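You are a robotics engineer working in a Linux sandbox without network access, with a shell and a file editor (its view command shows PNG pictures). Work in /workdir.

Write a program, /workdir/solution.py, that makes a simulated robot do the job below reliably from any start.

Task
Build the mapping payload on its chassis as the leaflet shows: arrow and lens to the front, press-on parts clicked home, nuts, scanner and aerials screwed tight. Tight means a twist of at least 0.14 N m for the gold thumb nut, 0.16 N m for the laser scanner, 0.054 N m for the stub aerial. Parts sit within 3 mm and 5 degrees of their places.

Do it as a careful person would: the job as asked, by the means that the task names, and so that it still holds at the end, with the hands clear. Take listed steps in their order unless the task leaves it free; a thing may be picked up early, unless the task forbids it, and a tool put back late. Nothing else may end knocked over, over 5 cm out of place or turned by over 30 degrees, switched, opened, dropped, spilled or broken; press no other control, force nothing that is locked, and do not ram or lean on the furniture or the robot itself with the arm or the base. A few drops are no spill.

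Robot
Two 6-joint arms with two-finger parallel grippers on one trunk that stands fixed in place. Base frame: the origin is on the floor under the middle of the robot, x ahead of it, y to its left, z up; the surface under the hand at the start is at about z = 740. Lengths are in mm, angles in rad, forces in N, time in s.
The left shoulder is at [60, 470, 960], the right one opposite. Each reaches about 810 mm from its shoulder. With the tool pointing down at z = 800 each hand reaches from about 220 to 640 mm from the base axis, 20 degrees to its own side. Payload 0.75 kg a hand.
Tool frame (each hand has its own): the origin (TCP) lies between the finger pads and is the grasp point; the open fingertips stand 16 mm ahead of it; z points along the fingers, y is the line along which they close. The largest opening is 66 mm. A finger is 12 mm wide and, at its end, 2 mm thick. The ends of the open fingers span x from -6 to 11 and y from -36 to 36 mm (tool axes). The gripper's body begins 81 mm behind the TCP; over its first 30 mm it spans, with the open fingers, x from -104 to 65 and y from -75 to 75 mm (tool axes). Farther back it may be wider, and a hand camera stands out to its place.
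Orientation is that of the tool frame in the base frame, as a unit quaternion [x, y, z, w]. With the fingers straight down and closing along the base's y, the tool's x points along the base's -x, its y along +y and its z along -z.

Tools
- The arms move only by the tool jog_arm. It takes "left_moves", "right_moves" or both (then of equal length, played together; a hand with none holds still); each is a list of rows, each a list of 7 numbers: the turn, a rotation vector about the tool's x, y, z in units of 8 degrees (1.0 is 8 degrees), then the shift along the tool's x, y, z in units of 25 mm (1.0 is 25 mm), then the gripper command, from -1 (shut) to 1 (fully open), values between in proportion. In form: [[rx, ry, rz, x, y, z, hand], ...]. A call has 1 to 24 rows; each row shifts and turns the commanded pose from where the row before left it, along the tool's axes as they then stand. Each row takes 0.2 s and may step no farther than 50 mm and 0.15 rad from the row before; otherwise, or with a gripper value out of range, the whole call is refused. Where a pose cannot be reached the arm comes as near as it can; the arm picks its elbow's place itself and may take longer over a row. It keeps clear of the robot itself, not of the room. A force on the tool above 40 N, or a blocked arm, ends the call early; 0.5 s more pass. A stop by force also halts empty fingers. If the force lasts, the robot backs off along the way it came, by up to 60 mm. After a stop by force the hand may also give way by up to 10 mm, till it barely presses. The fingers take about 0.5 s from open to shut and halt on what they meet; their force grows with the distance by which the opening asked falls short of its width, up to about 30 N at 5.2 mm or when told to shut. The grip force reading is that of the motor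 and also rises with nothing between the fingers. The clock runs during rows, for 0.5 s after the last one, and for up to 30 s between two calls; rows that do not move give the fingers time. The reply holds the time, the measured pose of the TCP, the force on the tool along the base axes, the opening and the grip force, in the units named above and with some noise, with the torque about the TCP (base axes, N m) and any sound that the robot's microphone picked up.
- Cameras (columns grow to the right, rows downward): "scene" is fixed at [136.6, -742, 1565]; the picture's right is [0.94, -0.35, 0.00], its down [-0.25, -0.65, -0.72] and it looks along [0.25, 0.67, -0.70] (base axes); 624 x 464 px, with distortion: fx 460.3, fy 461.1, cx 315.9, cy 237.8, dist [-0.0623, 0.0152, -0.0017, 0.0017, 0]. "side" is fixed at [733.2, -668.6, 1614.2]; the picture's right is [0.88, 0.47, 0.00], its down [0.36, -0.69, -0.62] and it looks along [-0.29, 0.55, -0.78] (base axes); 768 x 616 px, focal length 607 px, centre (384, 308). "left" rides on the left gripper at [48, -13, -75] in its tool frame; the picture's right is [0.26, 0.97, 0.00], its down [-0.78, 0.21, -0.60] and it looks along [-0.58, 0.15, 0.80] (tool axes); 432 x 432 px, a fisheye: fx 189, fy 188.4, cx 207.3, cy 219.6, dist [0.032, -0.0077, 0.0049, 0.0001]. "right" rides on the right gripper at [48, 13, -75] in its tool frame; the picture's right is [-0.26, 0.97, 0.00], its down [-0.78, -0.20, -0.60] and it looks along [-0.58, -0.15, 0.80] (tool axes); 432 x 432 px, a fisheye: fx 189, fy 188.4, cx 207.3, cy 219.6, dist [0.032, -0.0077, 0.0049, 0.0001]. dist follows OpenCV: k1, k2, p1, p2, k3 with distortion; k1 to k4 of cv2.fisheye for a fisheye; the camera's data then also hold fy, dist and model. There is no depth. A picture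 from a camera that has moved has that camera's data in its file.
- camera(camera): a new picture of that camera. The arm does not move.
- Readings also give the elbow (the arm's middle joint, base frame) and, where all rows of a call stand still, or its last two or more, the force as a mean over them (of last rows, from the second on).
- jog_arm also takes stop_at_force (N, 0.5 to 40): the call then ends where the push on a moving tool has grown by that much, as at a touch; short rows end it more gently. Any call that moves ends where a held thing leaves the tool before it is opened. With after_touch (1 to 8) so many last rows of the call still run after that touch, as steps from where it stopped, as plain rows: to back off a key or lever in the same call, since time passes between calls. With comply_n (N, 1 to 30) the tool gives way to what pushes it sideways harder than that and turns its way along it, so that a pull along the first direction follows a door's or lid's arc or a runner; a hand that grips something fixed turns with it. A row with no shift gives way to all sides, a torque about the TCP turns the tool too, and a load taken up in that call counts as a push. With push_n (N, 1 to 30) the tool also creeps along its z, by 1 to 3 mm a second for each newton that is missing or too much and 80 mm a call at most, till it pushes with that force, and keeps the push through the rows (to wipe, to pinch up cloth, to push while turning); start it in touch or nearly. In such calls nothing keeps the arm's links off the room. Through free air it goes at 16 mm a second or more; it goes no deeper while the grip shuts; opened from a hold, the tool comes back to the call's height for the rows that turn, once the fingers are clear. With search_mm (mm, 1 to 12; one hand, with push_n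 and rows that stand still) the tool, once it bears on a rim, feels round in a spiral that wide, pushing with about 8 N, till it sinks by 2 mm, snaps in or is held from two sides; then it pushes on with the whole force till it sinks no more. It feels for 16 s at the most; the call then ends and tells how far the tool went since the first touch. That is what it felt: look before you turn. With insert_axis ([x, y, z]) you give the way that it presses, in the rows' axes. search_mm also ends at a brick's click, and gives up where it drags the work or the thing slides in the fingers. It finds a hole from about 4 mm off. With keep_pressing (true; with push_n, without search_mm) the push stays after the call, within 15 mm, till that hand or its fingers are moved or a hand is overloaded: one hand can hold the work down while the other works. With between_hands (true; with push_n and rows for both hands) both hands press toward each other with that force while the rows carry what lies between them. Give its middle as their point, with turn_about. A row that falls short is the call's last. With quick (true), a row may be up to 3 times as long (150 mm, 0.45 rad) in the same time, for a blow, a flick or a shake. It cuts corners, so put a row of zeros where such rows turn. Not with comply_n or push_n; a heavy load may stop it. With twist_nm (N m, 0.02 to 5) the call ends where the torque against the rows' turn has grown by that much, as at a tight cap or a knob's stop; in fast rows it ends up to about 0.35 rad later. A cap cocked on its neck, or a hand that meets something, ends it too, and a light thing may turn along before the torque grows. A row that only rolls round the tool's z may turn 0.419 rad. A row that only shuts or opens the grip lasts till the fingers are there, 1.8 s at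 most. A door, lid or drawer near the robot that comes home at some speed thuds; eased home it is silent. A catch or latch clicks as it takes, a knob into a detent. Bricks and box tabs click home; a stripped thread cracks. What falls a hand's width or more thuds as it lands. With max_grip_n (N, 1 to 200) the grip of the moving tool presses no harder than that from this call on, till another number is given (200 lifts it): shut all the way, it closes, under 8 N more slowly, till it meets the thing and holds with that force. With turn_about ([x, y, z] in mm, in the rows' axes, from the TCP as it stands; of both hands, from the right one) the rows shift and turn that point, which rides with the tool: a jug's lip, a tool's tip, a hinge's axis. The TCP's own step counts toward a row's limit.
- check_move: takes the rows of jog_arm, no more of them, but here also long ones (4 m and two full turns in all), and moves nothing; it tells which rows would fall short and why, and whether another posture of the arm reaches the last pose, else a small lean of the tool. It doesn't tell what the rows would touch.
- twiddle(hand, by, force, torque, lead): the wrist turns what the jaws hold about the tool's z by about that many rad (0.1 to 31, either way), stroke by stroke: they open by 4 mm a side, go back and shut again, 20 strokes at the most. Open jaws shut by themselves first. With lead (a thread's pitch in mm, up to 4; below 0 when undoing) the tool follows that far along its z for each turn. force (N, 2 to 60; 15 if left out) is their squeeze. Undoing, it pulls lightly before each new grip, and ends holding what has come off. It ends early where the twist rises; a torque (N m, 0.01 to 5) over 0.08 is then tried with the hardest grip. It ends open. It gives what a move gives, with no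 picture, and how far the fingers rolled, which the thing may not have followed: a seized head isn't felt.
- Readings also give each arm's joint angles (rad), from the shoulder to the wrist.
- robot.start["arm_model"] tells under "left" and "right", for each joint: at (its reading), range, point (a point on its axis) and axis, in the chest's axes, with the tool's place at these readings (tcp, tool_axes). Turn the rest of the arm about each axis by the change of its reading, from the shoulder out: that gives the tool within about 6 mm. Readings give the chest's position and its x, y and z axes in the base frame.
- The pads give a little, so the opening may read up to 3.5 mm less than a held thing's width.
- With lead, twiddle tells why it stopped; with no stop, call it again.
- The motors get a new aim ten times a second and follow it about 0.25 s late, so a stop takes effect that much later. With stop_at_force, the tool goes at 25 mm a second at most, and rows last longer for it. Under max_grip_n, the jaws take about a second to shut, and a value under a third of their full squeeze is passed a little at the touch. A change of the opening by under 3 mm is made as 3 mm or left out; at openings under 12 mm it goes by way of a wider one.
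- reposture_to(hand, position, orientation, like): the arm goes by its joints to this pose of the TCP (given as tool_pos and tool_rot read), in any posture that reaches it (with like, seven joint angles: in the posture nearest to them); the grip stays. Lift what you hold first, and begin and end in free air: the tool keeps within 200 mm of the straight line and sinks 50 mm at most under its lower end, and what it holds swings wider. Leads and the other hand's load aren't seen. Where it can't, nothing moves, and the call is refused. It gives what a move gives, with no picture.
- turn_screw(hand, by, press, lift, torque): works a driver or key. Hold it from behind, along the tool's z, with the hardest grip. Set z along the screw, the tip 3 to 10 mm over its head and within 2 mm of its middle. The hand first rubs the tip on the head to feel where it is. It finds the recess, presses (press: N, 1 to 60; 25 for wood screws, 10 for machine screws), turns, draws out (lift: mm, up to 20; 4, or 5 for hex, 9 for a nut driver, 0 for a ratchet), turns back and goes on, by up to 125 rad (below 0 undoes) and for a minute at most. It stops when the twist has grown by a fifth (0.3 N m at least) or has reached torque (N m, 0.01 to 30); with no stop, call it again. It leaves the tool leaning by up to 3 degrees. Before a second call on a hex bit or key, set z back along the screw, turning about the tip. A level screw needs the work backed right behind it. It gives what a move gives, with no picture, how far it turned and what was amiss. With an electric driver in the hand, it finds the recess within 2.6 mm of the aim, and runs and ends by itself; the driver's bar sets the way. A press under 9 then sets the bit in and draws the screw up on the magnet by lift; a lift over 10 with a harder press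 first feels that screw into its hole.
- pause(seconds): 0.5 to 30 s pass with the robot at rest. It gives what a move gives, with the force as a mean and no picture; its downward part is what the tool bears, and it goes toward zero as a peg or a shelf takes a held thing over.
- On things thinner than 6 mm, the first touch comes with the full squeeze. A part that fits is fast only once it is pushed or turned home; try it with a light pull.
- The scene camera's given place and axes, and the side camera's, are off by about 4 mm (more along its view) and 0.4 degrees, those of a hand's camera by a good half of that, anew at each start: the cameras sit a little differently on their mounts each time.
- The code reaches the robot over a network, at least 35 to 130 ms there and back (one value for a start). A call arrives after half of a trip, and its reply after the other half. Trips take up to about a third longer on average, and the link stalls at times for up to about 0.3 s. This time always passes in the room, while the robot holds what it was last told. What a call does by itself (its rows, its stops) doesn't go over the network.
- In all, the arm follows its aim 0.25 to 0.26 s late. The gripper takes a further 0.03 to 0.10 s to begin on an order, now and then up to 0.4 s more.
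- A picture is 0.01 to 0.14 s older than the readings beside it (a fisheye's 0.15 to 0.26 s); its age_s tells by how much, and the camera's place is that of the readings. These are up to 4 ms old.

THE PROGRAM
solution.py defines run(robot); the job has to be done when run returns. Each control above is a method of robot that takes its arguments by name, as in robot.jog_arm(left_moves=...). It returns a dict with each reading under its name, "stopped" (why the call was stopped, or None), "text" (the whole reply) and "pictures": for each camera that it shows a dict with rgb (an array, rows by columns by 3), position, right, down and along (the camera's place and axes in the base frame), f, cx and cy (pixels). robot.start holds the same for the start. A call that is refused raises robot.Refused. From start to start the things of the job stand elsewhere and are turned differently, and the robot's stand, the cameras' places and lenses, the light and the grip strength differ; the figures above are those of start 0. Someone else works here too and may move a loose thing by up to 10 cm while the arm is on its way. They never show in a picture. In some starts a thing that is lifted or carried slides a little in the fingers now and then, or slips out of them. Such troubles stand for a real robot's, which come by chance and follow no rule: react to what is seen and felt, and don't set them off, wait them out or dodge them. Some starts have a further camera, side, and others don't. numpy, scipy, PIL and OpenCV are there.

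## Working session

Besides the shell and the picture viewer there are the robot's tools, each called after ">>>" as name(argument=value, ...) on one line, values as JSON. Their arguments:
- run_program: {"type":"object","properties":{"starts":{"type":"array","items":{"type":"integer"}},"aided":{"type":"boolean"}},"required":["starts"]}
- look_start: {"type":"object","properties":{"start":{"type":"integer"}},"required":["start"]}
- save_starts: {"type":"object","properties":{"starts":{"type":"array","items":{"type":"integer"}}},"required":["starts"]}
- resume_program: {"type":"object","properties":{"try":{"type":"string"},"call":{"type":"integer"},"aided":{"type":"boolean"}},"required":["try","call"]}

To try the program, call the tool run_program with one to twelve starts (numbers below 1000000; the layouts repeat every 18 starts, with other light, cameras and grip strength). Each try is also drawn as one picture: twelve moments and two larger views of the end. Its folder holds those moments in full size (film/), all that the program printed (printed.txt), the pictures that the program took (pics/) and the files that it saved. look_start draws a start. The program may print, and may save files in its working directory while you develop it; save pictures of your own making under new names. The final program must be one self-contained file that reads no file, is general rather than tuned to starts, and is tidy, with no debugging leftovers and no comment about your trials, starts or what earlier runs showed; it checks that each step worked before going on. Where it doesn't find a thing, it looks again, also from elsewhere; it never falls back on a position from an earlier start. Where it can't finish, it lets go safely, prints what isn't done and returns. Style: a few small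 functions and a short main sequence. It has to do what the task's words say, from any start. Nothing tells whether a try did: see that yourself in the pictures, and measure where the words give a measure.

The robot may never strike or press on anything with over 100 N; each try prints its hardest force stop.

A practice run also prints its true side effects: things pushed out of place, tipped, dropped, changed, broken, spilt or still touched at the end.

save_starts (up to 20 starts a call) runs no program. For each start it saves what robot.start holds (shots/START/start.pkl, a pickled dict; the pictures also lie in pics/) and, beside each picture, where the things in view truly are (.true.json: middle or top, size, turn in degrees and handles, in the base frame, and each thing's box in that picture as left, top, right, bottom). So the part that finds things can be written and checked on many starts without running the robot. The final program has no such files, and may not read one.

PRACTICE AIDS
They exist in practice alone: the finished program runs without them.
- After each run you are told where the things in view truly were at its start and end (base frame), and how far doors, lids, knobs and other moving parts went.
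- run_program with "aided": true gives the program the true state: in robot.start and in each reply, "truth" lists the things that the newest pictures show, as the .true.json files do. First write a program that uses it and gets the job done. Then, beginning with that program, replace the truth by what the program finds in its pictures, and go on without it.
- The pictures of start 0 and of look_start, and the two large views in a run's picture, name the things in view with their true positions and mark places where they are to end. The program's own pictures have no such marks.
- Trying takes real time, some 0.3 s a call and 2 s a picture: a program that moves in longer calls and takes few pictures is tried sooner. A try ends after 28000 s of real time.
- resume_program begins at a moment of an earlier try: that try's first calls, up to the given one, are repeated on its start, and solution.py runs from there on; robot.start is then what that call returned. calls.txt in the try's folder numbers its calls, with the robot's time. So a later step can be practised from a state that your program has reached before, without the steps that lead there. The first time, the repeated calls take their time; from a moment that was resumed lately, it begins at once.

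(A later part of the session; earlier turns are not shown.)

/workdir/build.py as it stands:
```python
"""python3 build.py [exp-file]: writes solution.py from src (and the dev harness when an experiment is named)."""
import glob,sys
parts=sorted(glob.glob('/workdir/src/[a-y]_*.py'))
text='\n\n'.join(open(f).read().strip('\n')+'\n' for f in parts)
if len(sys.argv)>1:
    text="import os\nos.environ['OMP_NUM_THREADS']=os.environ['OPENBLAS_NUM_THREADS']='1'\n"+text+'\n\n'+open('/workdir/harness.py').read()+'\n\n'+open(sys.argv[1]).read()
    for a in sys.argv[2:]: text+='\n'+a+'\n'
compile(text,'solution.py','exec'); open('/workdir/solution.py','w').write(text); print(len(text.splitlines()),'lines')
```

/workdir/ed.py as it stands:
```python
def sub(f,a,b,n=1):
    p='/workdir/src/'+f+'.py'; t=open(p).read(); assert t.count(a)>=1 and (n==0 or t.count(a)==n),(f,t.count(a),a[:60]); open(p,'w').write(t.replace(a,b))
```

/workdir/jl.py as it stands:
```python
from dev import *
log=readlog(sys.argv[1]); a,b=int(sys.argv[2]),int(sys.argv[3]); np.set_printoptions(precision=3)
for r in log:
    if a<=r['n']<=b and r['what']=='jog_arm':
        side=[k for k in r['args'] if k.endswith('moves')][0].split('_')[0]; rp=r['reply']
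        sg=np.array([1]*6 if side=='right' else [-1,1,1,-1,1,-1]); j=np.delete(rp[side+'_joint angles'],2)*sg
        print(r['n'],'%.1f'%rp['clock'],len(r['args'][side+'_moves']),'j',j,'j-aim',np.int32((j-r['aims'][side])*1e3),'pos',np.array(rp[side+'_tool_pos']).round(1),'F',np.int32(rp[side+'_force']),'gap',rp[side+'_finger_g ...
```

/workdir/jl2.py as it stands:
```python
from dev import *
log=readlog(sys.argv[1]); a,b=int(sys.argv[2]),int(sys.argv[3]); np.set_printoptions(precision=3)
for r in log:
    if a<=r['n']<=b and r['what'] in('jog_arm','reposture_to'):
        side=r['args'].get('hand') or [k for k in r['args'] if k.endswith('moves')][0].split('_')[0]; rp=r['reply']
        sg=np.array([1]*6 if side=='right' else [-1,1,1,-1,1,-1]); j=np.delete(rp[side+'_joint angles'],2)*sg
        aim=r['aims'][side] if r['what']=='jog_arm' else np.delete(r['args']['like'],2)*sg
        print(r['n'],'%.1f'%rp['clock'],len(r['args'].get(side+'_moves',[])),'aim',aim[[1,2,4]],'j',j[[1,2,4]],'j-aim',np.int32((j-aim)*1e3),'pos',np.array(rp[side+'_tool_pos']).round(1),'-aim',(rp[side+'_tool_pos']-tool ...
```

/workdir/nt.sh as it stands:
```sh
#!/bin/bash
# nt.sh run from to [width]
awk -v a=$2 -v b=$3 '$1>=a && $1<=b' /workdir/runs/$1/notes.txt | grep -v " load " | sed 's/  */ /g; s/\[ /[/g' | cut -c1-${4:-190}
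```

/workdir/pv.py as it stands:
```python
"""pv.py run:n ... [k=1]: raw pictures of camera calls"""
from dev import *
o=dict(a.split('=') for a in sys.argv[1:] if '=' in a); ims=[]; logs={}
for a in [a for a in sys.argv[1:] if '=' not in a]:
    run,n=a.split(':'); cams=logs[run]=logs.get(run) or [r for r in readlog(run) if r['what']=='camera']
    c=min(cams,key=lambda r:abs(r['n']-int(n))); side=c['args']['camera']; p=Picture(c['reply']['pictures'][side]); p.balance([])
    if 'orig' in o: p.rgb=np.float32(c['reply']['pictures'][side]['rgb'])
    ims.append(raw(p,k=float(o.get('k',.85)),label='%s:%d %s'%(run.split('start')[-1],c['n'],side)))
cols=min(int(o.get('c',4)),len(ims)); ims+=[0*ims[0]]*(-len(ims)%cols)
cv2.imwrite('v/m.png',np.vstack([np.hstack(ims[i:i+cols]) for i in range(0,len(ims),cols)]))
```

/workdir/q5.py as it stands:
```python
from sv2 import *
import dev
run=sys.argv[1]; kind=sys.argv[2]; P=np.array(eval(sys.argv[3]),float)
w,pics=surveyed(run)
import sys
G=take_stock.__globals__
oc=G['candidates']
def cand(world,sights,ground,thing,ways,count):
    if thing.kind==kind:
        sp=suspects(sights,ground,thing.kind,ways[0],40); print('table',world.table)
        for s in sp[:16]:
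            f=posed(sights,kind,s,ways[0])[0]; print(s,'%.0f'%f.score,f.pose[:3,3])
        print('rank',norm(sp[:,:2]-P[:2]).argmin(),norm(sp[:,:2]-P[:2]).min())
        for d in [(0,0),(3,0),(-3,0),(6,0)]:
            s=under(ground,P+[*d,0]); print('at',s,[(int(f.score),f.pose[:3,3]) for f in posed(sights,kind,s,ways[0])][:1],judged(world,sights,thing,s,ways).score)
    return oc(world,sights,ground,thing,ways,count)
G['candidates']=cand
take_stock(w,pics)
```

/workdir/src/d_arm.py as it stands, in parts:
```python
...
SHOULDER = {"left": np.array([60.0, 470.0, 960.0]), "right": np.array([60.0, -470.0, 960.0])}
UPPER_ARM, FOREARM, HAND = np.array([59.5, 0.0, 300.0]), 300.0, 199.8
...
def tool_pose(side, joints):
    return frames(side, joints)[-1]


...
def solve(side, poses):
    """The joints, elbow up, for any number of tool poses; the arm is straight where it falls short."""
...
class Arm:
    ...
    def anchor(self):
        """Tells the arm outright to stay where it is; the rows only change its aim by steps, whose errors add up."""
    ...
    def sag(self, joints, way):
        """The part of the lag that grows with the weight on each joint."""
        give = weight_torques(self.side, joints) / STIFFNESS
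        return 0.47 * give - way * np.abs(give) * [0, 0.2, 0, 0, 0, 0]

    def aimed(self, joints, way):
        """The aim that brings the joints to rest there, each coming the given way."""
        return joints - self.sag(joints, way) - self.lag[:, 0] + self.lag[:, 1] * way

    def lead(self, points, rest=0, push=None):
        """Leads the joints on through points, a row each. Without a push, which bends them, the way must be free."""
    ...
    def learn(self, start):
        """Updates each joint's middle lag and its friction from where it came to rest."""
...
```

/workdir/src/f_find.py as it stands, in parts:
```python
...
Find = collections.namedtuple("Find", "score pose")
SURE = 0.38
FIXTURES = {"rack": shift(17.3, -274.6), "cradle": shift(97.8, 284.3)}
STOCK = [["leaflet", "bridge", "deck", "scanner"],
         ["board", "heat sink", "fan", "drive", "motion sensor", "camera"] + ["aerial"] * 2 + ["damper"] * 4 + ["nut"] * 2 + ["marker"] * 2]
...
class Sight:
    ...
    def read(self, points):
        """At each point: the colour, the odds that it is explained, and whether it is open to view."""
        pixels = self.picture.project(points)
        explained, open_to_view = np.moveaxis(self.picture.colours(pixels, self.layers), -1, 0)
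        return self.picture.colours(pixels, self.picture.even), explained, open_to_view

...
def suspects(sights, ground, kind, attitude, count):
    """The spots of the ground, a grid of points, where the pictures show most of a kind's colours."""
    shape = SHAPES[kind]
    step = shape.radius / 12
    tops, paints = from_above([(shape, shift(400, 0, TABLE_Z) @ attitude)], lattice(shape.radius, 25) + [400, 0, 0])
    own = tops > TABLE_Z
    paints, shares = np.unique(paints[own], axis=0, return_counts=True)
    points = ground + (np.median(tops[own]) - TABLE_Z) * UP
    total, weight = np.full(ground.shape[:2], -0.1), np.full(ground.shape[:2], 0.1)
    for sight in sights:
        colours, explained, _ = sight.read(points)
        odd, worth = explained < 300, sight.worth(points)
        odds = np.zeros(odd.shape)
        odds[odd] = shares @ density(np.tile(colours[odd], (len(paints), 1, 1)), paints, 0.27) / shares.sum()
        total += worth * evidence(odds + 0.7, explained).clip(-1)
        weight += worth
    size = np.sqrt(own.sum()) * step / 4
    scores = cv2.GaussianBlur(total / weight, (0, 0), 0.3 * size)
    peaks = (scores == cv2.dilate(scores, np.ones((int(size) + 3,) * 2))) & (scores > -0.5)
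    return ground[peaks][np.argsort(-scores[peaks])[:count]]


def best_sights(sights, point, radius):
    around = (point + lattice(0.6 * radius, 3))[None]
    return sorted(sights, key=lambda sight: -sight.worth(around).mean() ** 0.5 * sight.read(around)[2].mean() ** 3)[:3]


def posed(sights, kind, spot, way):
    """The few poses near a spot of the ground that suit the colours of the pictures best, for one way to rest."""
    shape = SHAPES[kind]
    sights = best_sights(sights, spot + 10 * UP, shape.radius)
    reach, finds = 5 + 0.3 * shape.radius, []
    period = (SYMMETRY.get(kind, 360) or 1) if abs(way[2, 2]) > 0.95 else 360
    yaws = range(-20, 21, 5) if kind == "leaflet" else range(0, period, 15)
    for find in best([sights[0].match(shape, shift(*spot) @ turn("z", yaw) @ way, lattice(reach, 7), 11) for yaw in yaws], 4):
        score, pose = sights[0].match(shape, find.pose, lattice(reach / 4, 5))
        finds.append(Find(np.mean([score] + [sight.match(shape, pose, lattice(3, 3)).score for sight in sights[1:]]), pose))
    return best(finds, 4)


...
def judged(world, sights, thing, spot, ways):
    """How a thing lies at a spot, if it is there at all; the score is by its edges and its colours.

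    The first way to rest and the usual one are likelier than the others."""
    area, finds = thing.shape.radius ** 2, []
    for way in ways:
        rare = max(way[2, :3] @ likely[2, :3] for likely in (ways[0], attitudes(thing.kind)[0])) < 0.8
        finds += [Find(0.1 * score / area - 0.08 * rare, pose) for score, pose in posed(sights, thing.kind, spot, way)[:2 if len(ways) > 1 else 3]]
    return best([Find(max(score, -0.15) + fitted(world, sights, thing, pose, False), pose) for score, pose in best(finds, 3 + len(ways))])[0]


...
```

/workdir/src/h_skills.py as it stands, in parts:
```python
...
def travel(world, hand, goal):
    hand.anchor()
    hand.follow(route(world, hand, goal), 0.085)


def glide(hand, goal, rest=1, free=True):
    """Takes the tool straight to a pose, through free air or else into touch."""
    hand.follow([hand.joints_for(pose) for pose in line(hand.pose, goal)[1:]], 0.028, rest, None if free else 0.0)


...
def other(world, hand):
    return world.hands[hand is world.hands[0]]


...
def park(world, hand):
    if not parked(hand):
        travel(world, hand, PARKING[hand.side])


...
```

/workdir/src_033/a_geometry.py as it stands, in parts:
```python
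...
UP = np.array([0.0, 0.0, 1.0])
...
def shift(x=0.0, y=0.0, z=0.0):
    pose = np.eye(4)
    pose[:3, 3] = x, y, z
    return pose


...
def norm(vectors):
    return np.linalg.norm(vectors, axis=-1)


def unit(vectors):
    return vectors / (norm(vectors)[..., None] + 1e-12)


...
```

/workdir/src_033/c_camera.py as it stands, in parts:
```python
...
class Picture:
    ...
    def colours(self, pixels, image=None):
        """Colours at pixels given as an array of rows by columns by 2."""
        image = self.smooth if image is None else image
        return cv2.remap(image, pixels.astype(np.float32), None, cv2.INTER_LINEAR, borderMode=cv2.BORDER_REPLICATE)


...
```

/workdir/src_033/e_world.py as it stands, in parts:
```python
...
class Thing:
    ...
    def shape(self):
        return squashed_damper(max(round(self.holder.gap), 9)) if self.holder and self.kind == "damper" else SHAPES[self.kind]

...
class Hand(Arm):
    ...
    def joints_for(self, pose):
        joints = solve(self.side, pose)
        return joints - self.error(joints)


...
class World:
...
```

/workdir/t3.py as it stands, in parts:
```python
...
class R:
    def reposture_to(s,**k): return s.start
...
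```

>>> run_program(starts=[70], aided=true)

```text
start 70: the program ran to its end; ended at 168 s after 186 calls; force stops 0; side effects: none; picture: runs/036_start70/film.png
truly, at the start (base frame, mm): sensor deck middle [731.0, 248.0, 777.0], turned -10.0 degrees; red heat sink middle [412.0, 366.0, 749.0], turned 50.0 degrees; orange motion sensor middle [522.0, 331.0, 750.0], turned 124.0 degrees; blue bridge middle [683.0, -146.0, 767.0], turned -48.0 degrees; blue damper middle [439.0, 225.0, 748.0], turned 5.0 degrees; blue damper middle [463.0, 71.0, 748.0], turned -76.0 degrees; blue damper middle [588.0, 131.0, 748.0], turned -137.0 degrees; blue damper middle [615.0, 410.0, 748.0], turned 115.0 degrees; computer board middle [383.0, 80.0, 748.0], turned 167.0 degrees; small fan middle [522.0, 421.0, 746.0], turned -117.0 degrees; white camera middle [725.0, -330.0, 751.0], turned -89.0 degrees; gold thumb nut middle [533.0, -318.0, 746.0], turned -80.0 degrees; gold thumb nut middle [534.0, -395.0, 746.0], turned -112.0 degrees; laser scanner middle [402.0, -397.0, 766.0], turned 28.0 degrees; red data drive middle [642.0, -264.0, 746.0], turned -130.0 degrees; stub aerial middle [572.0, -351.0, 787.0], turned -90.0 degrees
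truly, at the end (base frame, mm): sensor deck middle [731.0, 248.0, 777.0], turned -10.0 degrees; red heat sink middle [412.0, 366.0, 749.0], turned 50.0 degrees; orange motion sensor middle [522.0, 331.0, 750.0], turned 124.0 degrees; blue bridge middle [683.0, -146.0, 767.0], turned -48.0 degrees; blue damper middle [439.0, 225.0, 748.0], turned 5.0 degrees; blue damper middle [463.0, 71.0, 748.0], turned -76.0 degrees; blue damper middle [588.0, 131.0, 748.0], turned -137.0 degrees; blue damper middle [615.0, 410.0, 748.0], turned 115.0 degrees; computer board middle [383.0, 80.0, 748.0], turned 167.0 degrees; small fan middle [522.0, 421.0, 746.0], turned -117.0 degrees; white camera middle [725.0, -330.0, 751.0], turned -89.0 degrees; gold thumb nut middle [533.0, -318.0, 746.0], turned -80.0 degrees; gold thumb nut middle [534.0, -395.0, 746.0], turned -112.0 degrees; laser scanner middle [402.0, -397.0, 766.0], turned 28.0 degrees; red data drive middle [642.0, -264.0, 746.0], turned -130.0 degrees; stub aerial middle [572.0, -351.0, 787.0], turned -90.0 degrees
[0.7  0.99 0.31 0.1  1.37 0.31]
rep same -33 -35 -45 -45 -45 -46 -47 -47 -47 -47 -47 -47 -48 -48
rep tiny -48 -48 -48 -48 -48 -48 -49 -49 -49 -49 -49 -49 -49 -49
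rep elbow 15 -6 12 18 10 15 20 30 15 -13 -24 31 8 12
rep waist 20 -20 12 20 -23 39 36 11 -6 -14 -34 25 9 9
jog same -2 -4 -4 -4 -6 -6 -6 -6 -7 -7 -8 -8 -8 -8
jog 0.01mm -9 -9 -9 -9 -9 -9 -9 -9 -9 -9 -9 -9 -10 -10
jog 0.3mm 33 13 27 34 34 -18 -22 -22 -23 -24 -15 -14 -15 -15
jog 2mm 12 22 26 9 -34 -24 -23 -2 -8 -27 -7 -8 -2 31
jog 20mm -30 -29 -85 -10 21 5 16 59 70 82 52 76 104 47
jog 20mm+tiny -29 0 19 21 39 -55 39 93 49 73 83 94 102 63
jog 20mm+zeros 39 18 47 -16 -27 32 -29 0 -79 -25 -5 -104 -31 0
jog elbow 53 36 26 -9 -70 0 2 16 39 28 34 -71 18 48
```

```bash
cd /workdir && python3 - <<'E'
from ed import sub
sub('d_arm','''        """Updates each joint's middle lag and its friction from where it came to rest."""
        misses = self.joints - self.aim - self.sag(self.joints, self.way)
''','''        """Updates each joint's middle lag and its friction from where it came to rest.

        The motors' aim scatters by half a millimetre, which in a stretched arm turns the elbow far; that part is left out."""
        misses = self.joints - self.aim - self.sag(self.joints, self.way)
        pose = tool_pose(self.side, self.joints)
        scatter = solve(self.side, shift(*-0.6 * unit((pose @ [0, 0, -HAND, 1])[:3] - SHOULDER[self.side])) @ pose) - solve(self.side, pose)
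        misses -= scatter * scatter[2] * (misses[2] - self.lag[2] @ [1, -self.way[2]]) / (scatter[2] ** 2 + 0.004 ** 2)
''')
E
cat > e11.py <<'E'
def experiment(rb):
    w=World(rb); rb.world=w; h=w.hands[1]; park(w,w.hands[0]); rng=np.random.default_rng(0)
    def rep(aim):
        pose=tool_pose('right',aim)
        h.read(rb.reposture_to(hand='right',position=pose[:3,3].tolist(),orientation=Rotation.from_matrix(pose[:3,:3]).as_quat().tolist(),like=np.insert(aim*h.signs,2,0).tolist())); h.aim=aim.copy()
    def repto(T):
        g=h.joints_for(T); start=h.joints; h.way=np.where(np.abs(g-h.joints)>1e-4,np.sign(g-h.joints),h.way); h.goal=g; rep(h.aimed(g,h.way)); h.learn(start)
    def one(T,rest=1): h.goal=h.joints; h.lead([h.joints_for(T)],rest)
    up=lambda z:shift(z=z)@T
    S={'now':lambda:(glide(h,up(8),rest=0),glide(h,T)),
       'g14':lambda:(glide(h,up(14),rest=0),glide(h,T)),
       'one12':lambda:(one(up(12),0),one(T)),
       'rep12':lambda:(repto(up(12)),repto(T)),
       'rep7':lambda:(repto(up(7)),repto(T)),
       'direct':lambda:(repto(shift(*rng.normal(size=3)*[1.5,1.5,4])@T),glide(h,T)),
       'repdirect':lambda:(repto(shift(*rng.normal(size=3)*[1.5,1.5,4])@T),repto(T))}
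    for e,s in ((0.5,0.98),(0.65,0.92),(0.9,0.8)):
        T=tool_pose('right',np.array([0.70,s,e,0.1,2.7-s-e,0.3])); T[2,3]=max(T[2,3],900); travel(w,h,up(20)); out={k:[] for k in S}
        for k in range(12):
            for name,f in S.items():
                h.anchor(); f(); out[name].append(h.pose[:3,3]-T[:3,3])
        print('elbow %.2f'%h.joints[2],' | '.join('%s %.1f %.1f(%+.1f)'%(k,np.sqrt((np.array(o)[:,:2]**2).sum(1).mean()),np.sqrt((np.array(o)[:,2]**2).mean()),np.array(o)[:,2].mean()) for k,o in out.items()))
E
python3 build.py e11.py
```

```text
2389 lines
```

>>> run_program(starts=[70,58], aided=true)

```text
start 70: the program ran to its end; ended at 733 s after 766 calls; force stops 0; side effects: none; picture: runs/037_start70/film.png
truly, at the start (base frame, mm): sensor deck middle [731.0, 248.0, 777.0], turned -10.0 degrees; red heat sink middle [412.0, 366.0, 749.0], turned 50.0 degrees; orange motion sensor middle [522.0, 331.0, 750.0], turned 124.0 degrees; blue bridge middle [683.0, -146.0, 767.0], turned -48.0 degrees; blue damper middle [439.0, 225.0, 748.0], turned 5.0 degrees; blue damper middle [463.0, 71.0, 748.0], turned -76.0 degrees; blue damper middle [588.0, 131.0, 748.0], turned -137.0 degrees; blue damper middle [615.0, 410.0, 748.0], turned 115.0 degrees; computer board middle [383.0, 80.0, 748.0], turned 167.0 degrees; small fan middle [522.0, 421.0, 746.0], turned -117.0 degrees; white camera middle [725.0, -330.0, 751.0], turned -89.0 degrees; gold thumb nut middle [533.0, -318.0, 746.0], turned -80.0 degrees; gold thumb nut middle [534.0, -395.0, 746.0], turned -112.0 degrees; laser scanner middle [402.0, -397.0, 766.0], turned 28.0 degrees; red data drive middle [642.0, -264.0, 746.0], turned -130.0 degrees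; stub aerial middle [572.0, -351.0, 787.0], turned -90.0 degrees
truly, at the end (base frame, mm): sensor deck middle [731.0, 248.0, 777.0], turned -10.0 degrees; red heat sink middle [412.0, 366.0, 749.0], turned 50.0 degrees; orange motion sensor middle [522.0, 331.0, 750.0], turned 124.0 degrees; blue bridge middle [683.0, -146.0, 767.0], turned -48.0 degrees; blue damper middle [439.0, 225.0, 748.0], turned 5.0 degrees; blue damper middle [463.0, 71.0, 748.0], turned -76.0 degrees; blue damper middle [588.0, 131.0, 748.0], turned -137.0 degrees; blue damper middle [615.0, 410.0, 748.0], turned 115.0 degrees; computer board middle [383.0, 80.0, 748.0], turned 167.0 degrees; small fan middle [522.0, 421.0, 746.0], turned -117.0 degrees; white camera middle [725.0, -330.0, 751.0], turned -89.0 degrees; gold thumb nut middle [533.0, -318.0, 746.0], turned -80.0 degrees; gold thumb nut middle [534.0, -395.0, 746.0], turned -112.0 degrees; laser scanner middle [402.0, -397.0, 766.0], turned 28.0 degrees; red data drive middle [642.0, -264.0, 746.0], turned -130.0 degrees; stub aerial middle [572.0, -351.0, 787.0], turned -90.0 degrees
elbow 0.51 now 1.0 3.4(-1.4) | g14 0.8 2.3(-0.7) | one12 1.1 2.1(-0.7) | rep12 0.8 1.9(+0.5) | rep7 0.7 4.1(-2.3) | direct 1.0 6.1(+0.8) | repdirect 1.4 3.5(+0.9)
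elbow 0.65 now 1.2 4.6(-2.2) | g14 1.4 4.8(-2.2) | one12 1.8 6.0(-3.6) | rep12 0.9 3.3(-1.5) | rep7 0.7 2.9(-0.1) | direct 1.3 4.8(-0.1) | repdirect 0.9 3.5(-0.2)
elbow 0.90 now 1.3 2.4(-1.5) | g14 1.3 1.8(-0.6) | one12 1.5 2.3(+0.3) | rep12 0.9 2.3(+1.8) | rep7 0.9 1.3(+0.8) | direct 1.4 2.1(-0.1) | repdirect 1.0 1.2(+0.4)

start 58: the program ran to its end; ended at 735 s after 766 calls; force stops 0; side effects: none; picture: runs/037_start58/film.png
truly, at the start (base frame, mm): sensor deck middle [601.0, 413.0, 780.0], turned 104.0 degrees; red heat sink middle [299.0, 46.0, 749.0], turned -67.0 degrees; orange motion sensor middle [433.0, 177.0, 750.0], turned 42.0 degrees; blue bridge middle [605.0, -198.0, 767.0], turned 15.0 degrees; blue damper middle [248.0, 115.0, 748.0], turned 93.0 degrees; blue damper middle [383.0, 193.0, 748.0], turned -128.0 degrees; blue damper middle [474.0, 162.0, 748.0], turned -79.0 degrees; blue damper middle [353.0, -23.0, 748.0], turned 70.0 degrees; computer board middle [421.0, 278.0, 748.0], turned 91.0 degrees; small fan middle [433.0, 360.0, 746.0], turned 145.0 degrees; white camera middle [292.0, -371.0, 751.0], turned 159.0 degrees; gold thumb nut middle [573.0, -291.0, 746.0], turned -115.0 degrees; gold thumb nut middle [437.0, -343.0, 746.0], turned -127.0 degrees; laser scanner middle [556.0, -424.0, 766.0], turned -93.0 degrees; red data drive middle [474.0, -166.0, 746.0], turned 43.0 degrees; stub aerial middle [522.0, -301.0, 787.0], turned -90.0 degrees
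truly, at the end (base frame, mm): sensor deck middle [601.0, 413.0, 780.0], turned 104.0 degrees; red heat sink middle [299.0, 46.0, 749.0], turned -67.0 degrees; orange motion sensor middle [433.0, 177.0, 750.0], turned 42.0 degrees; blue bridge middle [605.0, -198.0, 767.0], turned 15.0 degrees; blue damper middle [248.0, 115.0, 748.0], turned 93.0 degrees; blue damper middle [383.0, 193.0, 748.0], turned -128.0 degrees; blue damper middle [474.0, 162.0, 748.0], turned -79.0 degrees; blue damper middle [353.0, -23.0, 748.0], turned 70.0 degrees; computer board middle [421.0, 278.0, 748.0], turned 91.0 degrees; small fan middle [433.0, 360.0, 746.0], turned 145.0 degrees; white camera middle [292.0, -371.0, 751.0], turned 159.0 degrees; gold thumb nut middle [573.0, -291.0, 746.0], turned -115.0 degrees; gold thumb nut middle [437.0, -343.0, 746.0], turned -127.0 degrees; laser scanner middle [556.0, -424.0, 766.0], turned -93.0 degrees; red data drive middle [474.0, -166.0, 746.0], turned 43.0 degrees; stub aerial middle [522.0, -301.0, 787.0], turned -90.0 degrees
elbow 0.50 now 0.7 1.8(+0.2) | g14 0.9 1.6(+0.5) | one12 1.0 1.1(-0.3) | rep12 0.6 1.4(-0.6) | rep7 0.7 1.3(-1.0) | direct 1.3 2.8(+0.4) | repdirect 1.0 1.8(+0.4)
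elbow 0.66 now 0.8 2.6(-0.3) | g14 1.0 2.1(-0.1) | one12 1.1 3.1(+0.4) | rep12 0.7 2.3(-0.2) | rep7 0.7 2.7(+0.7) | direct 1.0 2.2(-0.3) | repdirect 1.1 2.7(+0.6)
elbow 0.90 now 0.7 1.9(-0.5) | g14 1.0 1.0(-0.7) | one12 1.0 1.3(+0.0) | rep12 0.8 1.3(+1.1) | rep7 0.9 0.8(+0.6) | direct 1.2 2.0(+0.2) | repdirect 0.9 1.3(+0.1)
```

```bash
cd /workdir && python3 jl2.py 034_start70 1831 1844 | cut -c1-170; ./nt.sh 034_start73 335 420 250; python3 jl.py 034_start73 350 365 | cut -c1-190
```

```text
1832 2742.1 0 aim [0.991 0.645 0.922] j [1.025 0.653 0.925] j-aim [-1 33  7  2  2  2] pos [611.4  48.3 880.3] -aim [ -4.   2. -26.] F [-7  4 -1]
1833 2746.2 17 aim [1.108 0.387 0.999] j [1.211 0.293 1.052] j-aim [  0 102 -93 -21  53  31] pos [612.6  16.7 883.2] -aim [ -2.   2. -42.] F [ 6 -8 -1]
1834 2749.2 12 aim [1.101 0.189 1.18 ] j [1.126 0.255 1.155] j-aim [  0  24  66   1 -25 -16] pos [605.1  21.7 946. ] -aim [ -0.   1. -41.] F [ 4 -5 -3]
1835 2750.0 0 aim [1.09 0.25 1.15] j [1.117 0.248 1.157] j-aim [-2 26 -1  0  6 -4] pos [605.4  21.3 954.7] -aim [ -1.  -0. -18.] F [-3  4  0]
1836 2752.6 10 aim [0.958 0.717 0.852] j [0.965 0.728 0.85 ] j-aim [-6  6 10  3 -1 -2] pos [601.2  40.4 880.4] -aim [-4. -2. -9.] F [ 3 -2  2]
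1837 2754.0 2 aim [0.958 0.717 0.852] j [0.967 0.728 0.85 ] j-aim [-5  8 10  6 -1 -5] pos [602.   41.3 879.5] -aim [ -3.  -1. -10.] F [-7  5  0]
1839 2754.8 0 aim [0.939 0.714 0.851] j [0.967 0.723 0.857] j-aim [-1 28  9 -2  6  4] pos [602.   41.7 880.6] -aim [ -5.   1. -24.] F [-8  6 -1]
1840 2757.0 8 aim [1.014 0.654 0.915] j [1.028 0.651 0.925] j-aim [-1 13 -3  5  9 -2] pos [614.2  51.3 879. ] -aim [-2.  0. -9.] F [-7  3  2]
1842 2759.1 0 aim [0.995 0.646 0.918] j [1.03  0.649 0.929] j-aim [ 0 34  2  1 10  3] pos [613.7  51.5 878.7] -aim [ -4.   2. -25.] F [-9  5 -1]
1843 2762.7 15 aim [1.126 0.354 1.014] j [1.222 0.197 1.103] j-aim [   3   95 -157  -28   88   52] pos [614.   15.8 909.2] -aim [ -1.   2. -14.] F [-1  0  1]
1844 2764.5 6 aim [1.105 0.199 1.15 ] j [1.164 0.195 1.152] j-aim [ 0 58 -3  0  1  0] pos [609.4  19.1 943.5] -aim [  0.   0. -41.] F [ 0  0 -3]
337 508s inspect deck 0.65 TRUE [564 70 779] d[0 -4 0] yaw -6(-1) tilt 0(0) foot 748
337 508s PLAN deck 8.08 left False [0.28 -0.65 -0.71] [-0.35 -0.61 -0.71] [300. 20. 740.]
352 536s at deck left miss [-0.01 -0.78 1.95] q 0.53
355 542s SETBACK the left arm was held up
356 544s ** None stopped in row 8 (left hand): the arm was blocked; the commanded pose is now the measured one
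359 548s ** None stopped in row 6 (left hand): the arm was blocked; the commanded pose is now the measured one
360 550s ** None stopped in row 7 (left hand): the arm was blocked; the commanded pose is now the measured one
363 553s ** None stopped in row 6 (left hand): the arm was blocked; the commanded pose is now the measured one
364 555s ** None stopped in row 6 (left hand): the arm was blocked; the commanded pose is now the measured one
371 566s set down [0.06 -2.74 2.32 -0.81 -0.07 0.14]
375 570s lies 0.21 TRUE [296 53 771] d[4 84 0] yaw 48(-108) tilt 0(0) foot 740
382 580s inspect deck 0.50 TRUE [296 53 771] d[-8 44 -11] yaw 48(24) tilt 0(165) foot 740
382 580s PLAN deck inf left True [0.65 0.5 0.56] [0.01 0.82 -0.57] [502.65 -52.68 783.01]
382 580s SETBACK there is no way to grip the deck
389 594s inspect deck 0.74 TRUE [296 53 771] d[-2 -2 1] yaw 48(-0) tilt 0(0) foot 740
389 594s PLAN deck 3.44 right True [-0. 0. -1.] [0. 0. -1.] [502.64 -52.67 783.02]
401 620s at deck right miss [-0.69 -0.19 0.03] q 0.58
404 623s held 0.59 [-1.01 -0.15 -0.16 -0.19 0. 0.2 ] gap 57.60 of 58
408 633s look 0.52 0.60 [-9.04 -1.05 27.2 ] TRUE [500 -57 841] d[-3 -2 0] yaw -90(-0) tilt 1(1) foot 809
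410 635s look 0.58 0.59 [-9.48 0.01 12.15] TRUE [499 -56 826] d[-3 -3 0] yaw -90(-1) tilt 1(1) foot 793
413 638s land [0.19 0.14] -0.15
418 642s sweep 0.11 (-3.3 0.1 5.6) (-3.3 0.1 5.6) (-3.2 0.2 5.6) (-2.9 0.3 5.5) (-1.0 -0.1 4.3) (-0.7 -0.1 -0.8) False False
419 642s look 0.61 0.60 [-0.74 -0. 0.24] TRUE [505 -50 814] d[-3 -3 0] yaw -90(-0) tilt 0(1) foot 782
420 644s jiggle [-0.51 -0.12 -0.39] [10. 8.3 15.5]
350 535.0 2 j [-0.504  1.117  0.799 -0.745  0.688  1.162] j-aim [ 0 57 -1  2  2  2] pos [623.7  60.1 796.1] F [11 -6 -5] gap 18.4 
351 536.2 3 j [-0.504  1.131  0.808 -0.752  0.681  1.175] j-aim [ 0  1 12  3  1  4] pos [620.6  61.5 784. ] F [-2  0  2] gap 18.4 
353 537.6 2 j [-0.504  1.131  0.81  -0.763  0.681  1.183] j-aim [ 0  1 14 -7  1 12] pos [620.5  61.3 783.9] F [ 1 -1  2] gap 4.0 
354 540.2 10 j [-0.445  1.047  0.979 -0.876  0.658  1.358] j-aim [-2 60  4 -2 -2  9] pos [620.9  97.7 787.3] F [15 -5 -7] gap 4.0 
355 542.0 6 j [-0.445  1.033  0.984 -0.836  0.682  1.307] j-aim [  1 100   8  -2  -5  10] pos [616.9 100.1 789.9] F [ 24 -12 -15] gap 4.4 
356 544.1 9 j [-0.447  1.021  0.984 -0.75   0.752  1.203] j-aim [  0 164  20 -12 -18  35] pos [605.8 105.7 788.3] F [ 2 -1 -1] gap 4.0 
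359 547.6 24 j [-0.461  1.002  0.942 -0.536  0.915  0.986] j-aim [  814   348  -890 -1872    89  3196] pos [586.3 118.1 791.3] F [-3  2 -4] gap 4.8 
360 549.5 8 j [-0.457  1.     0.894 -0.482  1.019  0.932] j-aim [  5 156   6  10 -19  32] pos [582.  125.5 800.2] F [ 2  0 -2] gap 4.8 
363 552.8 21 j [-0.459  0.983  0.895 -0.454  1.145  0.965] j-aim [  156   273  -833   662    95 -1416] pos [560.6 133.3 805.3] F [-12   6  -2] gap 2.4 
364 554.6 7 j [-0.457  0.977  0.845 -0.428  1.239  0.934] j-aim [  4 132  38   4 -47  42] pos [556.8 138.  821. ] F [ 7 -3  0] gap 2.0 
```

```bash
cd /workdir && for a in "58 350 400" "75 355 400" "61 180 200" "61 255 268" "62 148 162" "68 208 224" "66 178 194"; do set -- $a; echo "== $1"; ./nt.sh 034_start$1 $2 $3 200; done
```

```text
== 58
354 532s inspect deck 0.78 TRUE [601 413 780] d[4 -1 0] yaw 104(-0) tilt 4(4) foot 740
354 532s PLAN deck 1.87 left True [-0.1 0.34 -0.94] [0. -0.42 -0.91] [508.89 -1.7 783.16]
365 547s at deck left miss [-0.81 0.27 -2.3 ] q 0.60
367 550s ** None stopped in row 5 (left hand): the held thing left the tool; the commanded pose is now the measured one
367 550s SETBACK the deck slipped out of the fingers
378 566s search deck 160 0.78 [608.24 409.25 740. ]
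384 576s inspect deck 0.79 TRUE [601 413 780] d[4 -2 -1] yaw 104(-0) tilt 4(5) foot 740
384 576s PLAN deck 2.42 left True [-0.1 0.34 -0.94] [0. -0.42 -0.91] [508.9 -1.7 783.14]
393 592s at deck left miss [1.12 -0.18 0.04] q 0.55
396 594s held 0.55 [-0.76 0.14 -0.73 0.19 0.22 -0.04] gap 57.50 of 58
400 606s look 0.53 0.52 [-7.86 -0.02 28.74] TRUE [500 5 842] d[4 -1 1] yaw -90(0) tilt 1(1) foot 809
== 75
356 529s set down [1.21 -1.31 1.66 -0.35 -0.15 -0.14]
360 533s lies 0.62 TRUE [363 0 771] d[-2 0 0] yaw -60(0) tilt 0(0) foot 740
360 533s PLAN deck 2.36 right True [-0.29 0.5 -0.82] [-0. 0.57 -0.82] [553.78 -0.97 783.11]
374 556s at deck right miss [0.38 -0.74 0.67] q 0.61
376 560s ** None stopped in row 6 (right hand): the held thing left the tool; the commanded pose is now the measured one
376 560s SETBACK the deck slipped out of the fingers
388 576s search deck 160 0.84 [361.83 -0.92 740. ]
394 587s inspect deck 0.83 TRUE [364 -2 771] d[-2 -1 0] yaw -60(0) tilt 0(0) foot 740
394 587s PLAN deck 2.95 right True [-0.29 0.5 -0.82] [-0. 0.57 -0.82] [553.87 -1. 783.06]
== 61
182 306s inspect damper 1.00 TRUE [397 508 748] d[-6 2 0] yaw -32(0) tilt 90(90) foot 740
182 306s PLAN damper 3.77 left True [0.43 -0.26 -0.87] [-0.22 -0.84 -0.5 ] [434.22 149.6 766.07]
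190 319s at damper left miss [-1.02 -0.26 0.87] q 0.71
193 323s held 0.68 [8.96 -0.75 5.5 1.77 -0.55 -2.64] gap 11.10 of 16
193 323s SETBACK the damper lies askew in the fingers
== 61
256 413s inspect damper 1.02 TRUE [305 509 748] d[-7 1 0] yaw -104(1) tilt 90(90) foot 740
256 413s PLAN damper 6.86 left False [-0.13 -0.56 -0.82] [-0.41 -0.71 -0.57] [240. -60. 740.]
263 423s at damper left miss [-0.47 0.75 0.05] q 0.71
266 427s held 0.63 [9.28 0.15 2.76 -0.53 3.2 1.03] gap 11.10 of 16
266 427s SETBACK the damper lies askew in the fingers
== 62
148 252s lies 0.60 TRUE [457 260 748] d[3 -1 0] yaw -179(90) tilt 90(90) foot 738
148 252s PLAN damper 3.49 left True [0.01 -0.42 -0.91] [0. -0.91 -0.42] [477.1 146.99 765.93]
157 260s at damper left miss [-0.4 1.06 -0.38] q 0.73
160 263s held 0.67 [5.82 -0.06 1.73 0.37 -1.32 -0.27] gap 11.00 of 16
160 263s SETBACK the damper lies askew in the fingers
== 68
211 327s inspect damper 0.95 TRUE [655 94 748] d[-3 -3 0] yaw 123(-1) tilt 90(90) foot 740
211 327s PLAN damper 10.81 left False [0.38 -0.43 -0.82] [0.12 -0.56 -0.82] [359.6 -109.43 748.06]
219 339s at damper left miss [0.12 -0.02 0.64] q 0.64
222 342s held 0.35 [-1.49 -0.26 4.07 3.23 -10.86 -0.68] gap 10.90 of 15.97
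222 342s SETBACK the damper lies askew in the fingers
== 66
180 295s lies 0.68 TRUE [495 356 748] d[1 2 0] yaw 177(-90) tilt 90(90) foot 738
180 295s PLAN damper 3.56 left True [0.02 0.42 -0.91] [0.24 -0.87 -0.42] [523.37 97.72 765.97]
189 305s at damper left miss [-0.07 -0.35 -0.1 ] q 0.66
192 308s held 0.66 [6.16 -0.05 2.08 0.63 -2.73 -0.3 ] gap 11.90 of 16
192 308s SETBACK the damper lies askew in the fingers
```

```bash
cd /workdir && for a in "68 1325 1400" "69 1600 1702" "75 1495 1580" "69 1222 1250" ; do set -- $a; echo "== $1"; ./nt.sh 034_start$1 $2 $3 170 | grep -v regrip; done; python3 pv.py 034_start73:352 034_start73:358 034_start73:362 034_start73:366
```

```text
== 68
1331 2040s sweep -0.04 (-2.8 0.6 9.2) (-2.7 0.7 9.2) (-2.4 0.9 9.2) (-1.2 1.2 9.4) (-0.7 1.3 9.4) (0.9 2.5 9.3) (1.9 3.1 9.1) (2.7 3.3 9.3) (4.1 3.7 9.0) False False
1334 2044s look 0.71 0.55 [-6.94 0.28 17.83] TRUE [557 66 826] d[-1 -2 0] yaw -173(83) tilt 7(2) foot 786
1337 2048s land [2.58 -0.12] 2.49
1345 2054s sweep 1.87 (-0.9 1.7 9.8) (-0.7 1.6 9.9) (-0.7 1.4 9.9) (-0.8 1.4 9.9) (-0.5 1.3 9.8) (0.3 1.2 10.0) (1.5 1.4 9.9) (2.3 1.3 10.0) (3.5 1.7 9.9) False False
1348 2057s look 0.69 0.56 [-8.86 -2.65 15.83] TRUE [553 65 823] d[-1 -2 1] yaw -175(85) tilt 7(2) foot 784
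1351 2061s land [-0.35 -0.11] -4.52
1351 2061s sweep -2.24 (-3.8 -1.9 2.8) False False
1353 2063s sink [-2.47 -1.04 2.73] [-3.37 1.76 10.58]
1354 2063s look 0.62 0.53 [-3.04 -2.15 2. ] TRUE [556 61 810] d[0 -1 0] yaw -176(86) tilt 6(0) foot 771
1355 2068s stroke 0.21 twist 0.06 0.01 [-1.78 -1.19 0.26 -0.62 0.64 0.74] [-13.6 6.7 8.6] 7.80
1359 2074s look 0.37 0.12 [-0. -0.01 1.85] TRUE [553 118 773] d[7 -59 37] yaw 55(-145) tilt 90(0) foot 763
1359 2074s SETBACK the aerial has left its thread
1367 2086s inspect aerial 0.29 TRUE [553 118 773] d[-14 -79 35] yaw 55(0) tilt 90(180) foot 763
1376 2096s search aerial 160 0.68 [580.05 83.96 754.65]
1382 2107s inspect aerial 0.77 TRUE [553 118 773] d[-3 -3 0] yaw 55(14) tilt 90(90) foot 763
1382 2107s PLAN aerial 11.75 left True [0.42 -0.73 -0.54] [0.64 0. -0.76] [559.7 59.46 769.75]
1390 2121s at aerial left miss [-0.74 0.23 -0.78] q 0.52
1393 2124s held 0.63 [1.63 -0.01 -0.99 0.17 0.79 0.02] gap 7.50 of 8.80
1397 2134s look 0.74 0.61 [-1.11 0.41 35.76] TRUE [562 63 844] d[-3 -2 0] yaw -168(78) tilt 1(1) foot 804
1399 2136s look 0.63 0.60 [-2.67 0.06 17.66] TRUE [559 63 826] d[-2 -2 0] yaw -168(78) tilt 1(1) foot 786
== 69
1601 2472s stroke 2.00 twist 0.02 -0.00 [-0. 0.82 -0.54 0.16 -0.12 0.33] [17.9 14.6 -0.3] 8.20
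1606 2483s look 0.58 0.41 [-0.28 -0.08 4.48] TRUE [513 12 810] d[-3 -124 3] yaw -137(-178) tilt 0(1) foot 771
1610 2494s stroke 2.67 twist 0.03 0.01 [-0.18 0.78 -0.58 0. 0.01 0.48] [14.8 11.2 0.2] 8.20
1616 2510s stroke 2.94 twist 0.02 0.01 [-0.55 0.11 -0.56 -0.2 0.46 0.5 ] [0.7 0.8 7. ] 8.20
1617 2511s stroke 2.98 twist 0.09 0.07 [-0.65 0.18 -0.49 -0.15 0.38 0.86] [-14.6 -11.7 2.6] 8.20
1618 2513s stroke 3.02 twist 0.07 0.05 [-0.31 0.23 -0.68 -0.27 0.37 0.69] [9.1 8.1 12.3] 8.20
1619 2514s stroke 3.05 twist 0.09 0.06 [-0.15 0.48 -0.62 -0.13 0.35 0.56] [-13.5 -11.2 3.5] 8.20
1620 2515s stroke 3.09 twist 0.20 0.18 [0.3 0.25 -0.8 -0.2 0.35 1.36] [-14.1 -11. 2.8] 7.80
1624 2522s look 0.57 0.41 [-0.36 -0.09 3.42] TRUE [513 12 810] d[-3 -124 1] yaw -137(-178) tilt 0(1) foot 771
1626 2525s stroke 3.12 twist 0.13 0.11 [0.27 -0.37 -0.27 -0.2 -0.08 0.89] [-12.5 -11.3 3.8] 8.20
1627 2526s stroke 3.16 twist 0.05 0.03 [0.39 -1.48 -0.17 -0.44 -0.1 0.52] [-13.1 -11.5 4.5] 8.20
1628 2528s stroke 3.20 twist 0.14 0.12 [-0.03 -0.99 -0.45 -0.4 -0.04 0.79] [-3.4 -3.8 5.6] 8.20
1629 2529s stroke 3.23 twist 0.11 0.09 [-0.26 -0.79 -0.27 -0.36 -0.09 0.53] [0.9 0.9 8.5] 8.20
1634 2536s stroke 3.27 twist 0.14 0.12 [0.29 -0.54 -0.17 -0.49 0.08 0.67] [-13.6 -11. 2.6] 8.20
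1635 2537s stroke 3.31 twist 0.04 0.02 [0.66 -1.42 -0.51 -0.42 0.03 0.42] [6.1 3.5 10.9] 8.20
1636 2538s stroke 3.34 twist 0.18 0.16 [-0.05 -1.45 -0.4 -0.41 0.04 0.75] [-5.3 -5.4 5.7] 8.20
1637 2540s stroke 3.38 twist 0.13 0.11 [-0.36 -1.24 -0.6 -0.38 0.17 0.56] [-16.5 -14.2 5.1] 8.20
1643 2546s look 0.65 0.48 [-0.41 -0.08 3. ] TRUE [513 12 810] d[-3 -124 1] yaw -137(-178) tilt 0(1) foot 771
1643 2546s SETBACK the aerial does not get tight
1651 2559s inspect aerial 0.74 TRUE [513 12 810] d[-2 -123 1] yaw -137(-179) tilt 0(0) foot 771
1662 2574s at aerial right miss [0.92 0.8 1.84] q 0.39
1665 2584s stroke 2.67 twist 0.09 0.04 [0.3 -1.1 -0.25 -0.08 0.08 0.82] [15.1 11.9 0.1] 8.20
1670 2594s look 0.62 0.38 [-0.02 -0.01 2.08] TRUE [513 12 810] d[-3 -123 0] yaw -137(167) tilt 0(0) foot 771
1673 2601s stroke 2.94 twist 0.21 0.14 [0.03 0.39 -0.84 0.19 0.29 0.68] [7.9 6.2 13.2] 8.20
1674 2602s stroke 2.98 twist 0.12 0.03 [-0.71 0.03 -0.7 0.13 0.4 0.57] [-3.3 -2.6 6.1] 8.20
1675 2604s stroke 3.02 twist 0.06 -0.03 [-1.47 0.18 -0.53 0.59 0.29 0.07] [5.1 7.1 0.2] 8.20
1676 2605s stroke 3.05 twist 0.17 0.08 [-2.28 0.87 -0.56 0.4 0.36 0.51] [-0.1 1.7 -0.8] 8.20
1677 2606s stroke 3.09 twist 0.09 0.00 [-2.57 1.68 -0.4 0.4 0.42 0.58] [1.5 2.7 0.3] 8.20
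1678 2607s stroke 3.12 twist 0.15 0.06 [-2.15 2.29 -0.55 0.31 0.31 0.57] [15. 13.2 1.6] 8.20
1679 2609s stroke 3.16 twist 0.16 0.07 [-1.95 2.91 -0.54 0.66 0.13 0.72] [17. 14.5 -0.1] 8.20
1687 2623s stroke 3.20 twist 0.07 -0.02 [0.38 -0.42 -0.16 -0.18 0.21 0.31] [-0.1 0.8 7.2] 8.20
1688 2624s stroke 3.23 twist 0.23 0.14 [0.01 -0.47 -0.24 -0.17 0.32 0.76] [-5.3 -3.6 4. ] 7.80
1689 2625s stroke 3.27 twist 0.12 0.03 [-0.28 0.15 -0.41 -0.18 0.26 0.77] [-15.5 -11.4 3.3] 8.20
1690 2626s stroke 3.31 twist 0.08 -0.01 [-0.02 0.84 -0.32 -0.19 0.15 0.23] [-14.2 -11.5 3.6] 8.20
1691 2628s stroke 3.34 twist 0.16 0.07 [-0.07 0.81 -0.53 -0.14 0.06 0.76] [-14.5 -10.8 2.9] 8.20
1697 2634s look 0.60 0.47 [0.02 0.08 2.3 ] TRUE [513 12 810] d[-2 -123 0] yaw -137(167) tilt 0(0) foot 771
1698 2634s look 0.59 0.50 [0.28 0.15 0.26] TRUE [513 12 810] d[-2 -123 -2] yaw -137(167) tilt 0(0) foot 771
1698 2634s CHECKPOINT end call 1698
== 75
1495 2292s look 0.59 0.63 [-3.9 0.14 18.69] 
1498 2295s land [-0.83 1.54] 2.59
1501 2298s land [0.21 -0.72] 2.56
1509 2304s sweep -1.85 (-2.4 -0.7 8.6) (-2.1 -0.9 8.4) (-1.8 -1.3 8.4) (-1.6 -1.4 8.5) (-0.6 -1.9 8.3) (-0.1 -2.3 8.2) (1.2 -2.0 7.4) (1.3 -1.9 7.4) (1.5 -1.8 7.2) False 
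1512 2307s look 0.61 0.66 [-7.15 1.53 15.61] 
1515 2311s land [1.07 -0.97] 2.01
1520 2314s sweep 1.25 (-1.5 0.3 8.0) (-1.5 0.3 8.1) (-1.5 0.2 8.2) (-1.4 0.2 8.1) (-0.9 0.1 8.1) (0.0 -1.3 4.2) False False
1522 2317s sink [0.05 -1.29 3.82] [5.17 -2.96 -2.66]
1523 2317s look 0.61 0.64 [-0.46 -0.92 4.03] 
1524 2318s push 6 [0.21 -0.88 0.26] [10.99 -9.85 2.21] 0 
1525 2320s push 9 [0.29 -0.75 -0.16] [9.29 -7.73 3.56] 0 
1526 2321s push 12 [0.32 -0.52 -0.75] [12.57 -10.47 8.68] 0 
1527 2322s push 15 [0.2 -0.51 -0.68] [6.49 -3.05 7.54] 0 
1528 2324s push 18 [0.22 -0.4 -0.76] [4.96 -0.83 11.09] 0 
1529 2325s push 21 [0.35 -0.44 -0.91] [3.65 0.8 13.3 ] 0 
1530 2327s push 24 [0.25 -0.49 -1.65] [12.99 -10.34 20.37] 0 
1530 2327s SETBACK the marker does not click
1539 2341s set down [1.38 -0.21 4.75 -0.12 -0.23 0.19]
1543 2345s lies 0.47 
1550 2354s inspect marker 0.98 
1550 2354s PLAN marker 0.37 left True [0.12 0.13 -0.98] [0. -0.17 -0.98] [497.57 111.38 801.94]
1557 2362s at marker left miss [-0.17 -0.36 0.77] q 0.57
1560 2364s held 0.59 [1.09 -0.08 -1. -0.01 2.91 -0.02] gap 17.20 of 18
1564 2374s look 0.60 0.51 [-7.56 0.95 28.55] 
1566 2375s look 0.60 0.50 [-5.95 0.87 15.61] 
1569 2378s land [3.06 0.04] 0.41
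1575 2383s sweep -0.50 (0.5 0.0 6.4) (-0.2 -0.1 6.3) (-0.3 -0.1 6.3) (0.3 -0.0 6.2) (1.0 -0.1 6.1) (1.5 -0.2 6.1) (2.4 0.1 6.3) False False
1578 2385s look 0.58 0.54 [-4.67 -0.28 17.22] 
== 69
1232 1928s at marker right miss [-3.16 -1.42 -2.63] q 0.53
1232 1928s SETBACK the fingers do not get round the marker
1241 1945s inspect marker 0.83 
1241 1945s PLAN marker 1.44 right True [0.18 0.29 -0.94] [0.24 0.24 -0.94] [396.49 62.81 801.81]
1248 1952s at marker right miss [0.45 -0.76 -0.73] q 0.48
```

```bash
cd /workdir && cat > p3.py <<'E'
from ed import sub
# finding
sub('f_find',"peaks = (scores == cv2.dilate(scores, np.ones((int(size) + 3,) * 2))) & (scores > -0.5)","peaks = (scores == cv2.dilate(scores, np.ones((int(size) + 3,) * 2))) & (scores > (-0.97 if kind in MIRRORING else -0.5))")
sub('f_find','''def best_sights(sights, point, radius):''','''def best_sights(sights, point, radius, count=3):''')
sub('f_find',"sight.read(around)[2].mean() ** 3)[:3]","sight.read(around)[2].mean() ** 3)[:count]")
sub('f_find','''    sights = best_sights(sights, spot + 10 * UP, shape.radius)
''','''    count, overall = (6, max) if kind in MIRRORING else (3, np.mean)
    sights = best_sights(sights, spot + 10 * UP, shape.radius, count)
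''')
sub('f_find',"finds.append(Find(np.mean([score] +","finds.append(Find(overall([score] +")
sub('f_find','''SURE = 0.38
''','''SURE = 0.38
MIRRORING = ("nut",)  # A flat metal top shows the lamps instead of its colour in some views.
''')
sub('f_find','''    area, finds = thing.shape.radius ** 2, []
    for way in ways:''','''    area, finds = thing.shape.radius ** 2, []
    if any(other.kind == thing.kind and norm((other.centre - spot)[:2]) < 12 for other in world.known):
        return Find(0, None)
    for way in ways:''')
sub('f_find','''    """How a thing lies at a spot, if it is there at all; the score is by its edges and its colours.
''','''    """How a thing lies at a spot, if it is there at all and not another of its kind; the score is by its edges and its colours.
''')
E
python3 p3.py && python3 q5.py 034_start65 nut "[302,-407,746]" && python3 sv2.py 034_start65
```

```text
table ((np.float64(198.0), np.float64(-600.0)), (np.float64(858.0), np.float64(468.0)))
[ 438. -388.  740.] 256 [ 439.06 -388.    740.  ]
[538. 248. 740.] 0 [548.65 237.35 740.  ]
[ 302. -400.  740.] 226 [ 302.   -406.74  740.  ]
[410.   -24.   748.11] 0 [407.87 -18.32 748.11]
[550.   136.   744.49] -141 [542.19 128.55 744.49]
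[ 630. -200.  740.] -483 [ 636.74 -204.61  740.  ]
[ 322. -152.  740.] 0 [ 323.77 -155.9   740.  ]
[510.   -88.   766.29] -304 [518.52 -90.13 766.29]
[ 510.   -212.    766.22] 0 [ 519.58 -210.23  766.22]
[546.    64.   752.44] -201 [545.29  70.39 752.44]
[290.  76. 740.] 0 [288.94  72.1  740.  ]
[278.  56. 740.] 0 [286.52  60.97 740.  ]
[ 374. -372.  740.] 0 [ 379.68 -369.16  740.  ]
[446.  56. 740.] -75 [442.1   57.77 740.  ]
[ 406. -344.  740.] 0 [ 399.26 -337.26  740.  ]
[ 370. -340.  740.] 0 [ 378.52 -330.42  740.  ]
rank 2 7.0
at [ 302. -407.  740.] [(223, array([ 302., -407.,  740.]))] 0.5823994459641171
at [ 305. -407.  740.] [(222, array([ 302.16, -407.  ,  740.  ]))] 0.5788973566759442
at [ 299. -407.  740.] [(212, array([ 302.9, -407. ,  740. ]))] 0.5747764577454333
at [ 308. -407.  740.] [(223, array([ 302.32, -407.  ,  740.  ]))] 0.5814868622986132
65 L11 33s leaf [ 705 -219]3
```

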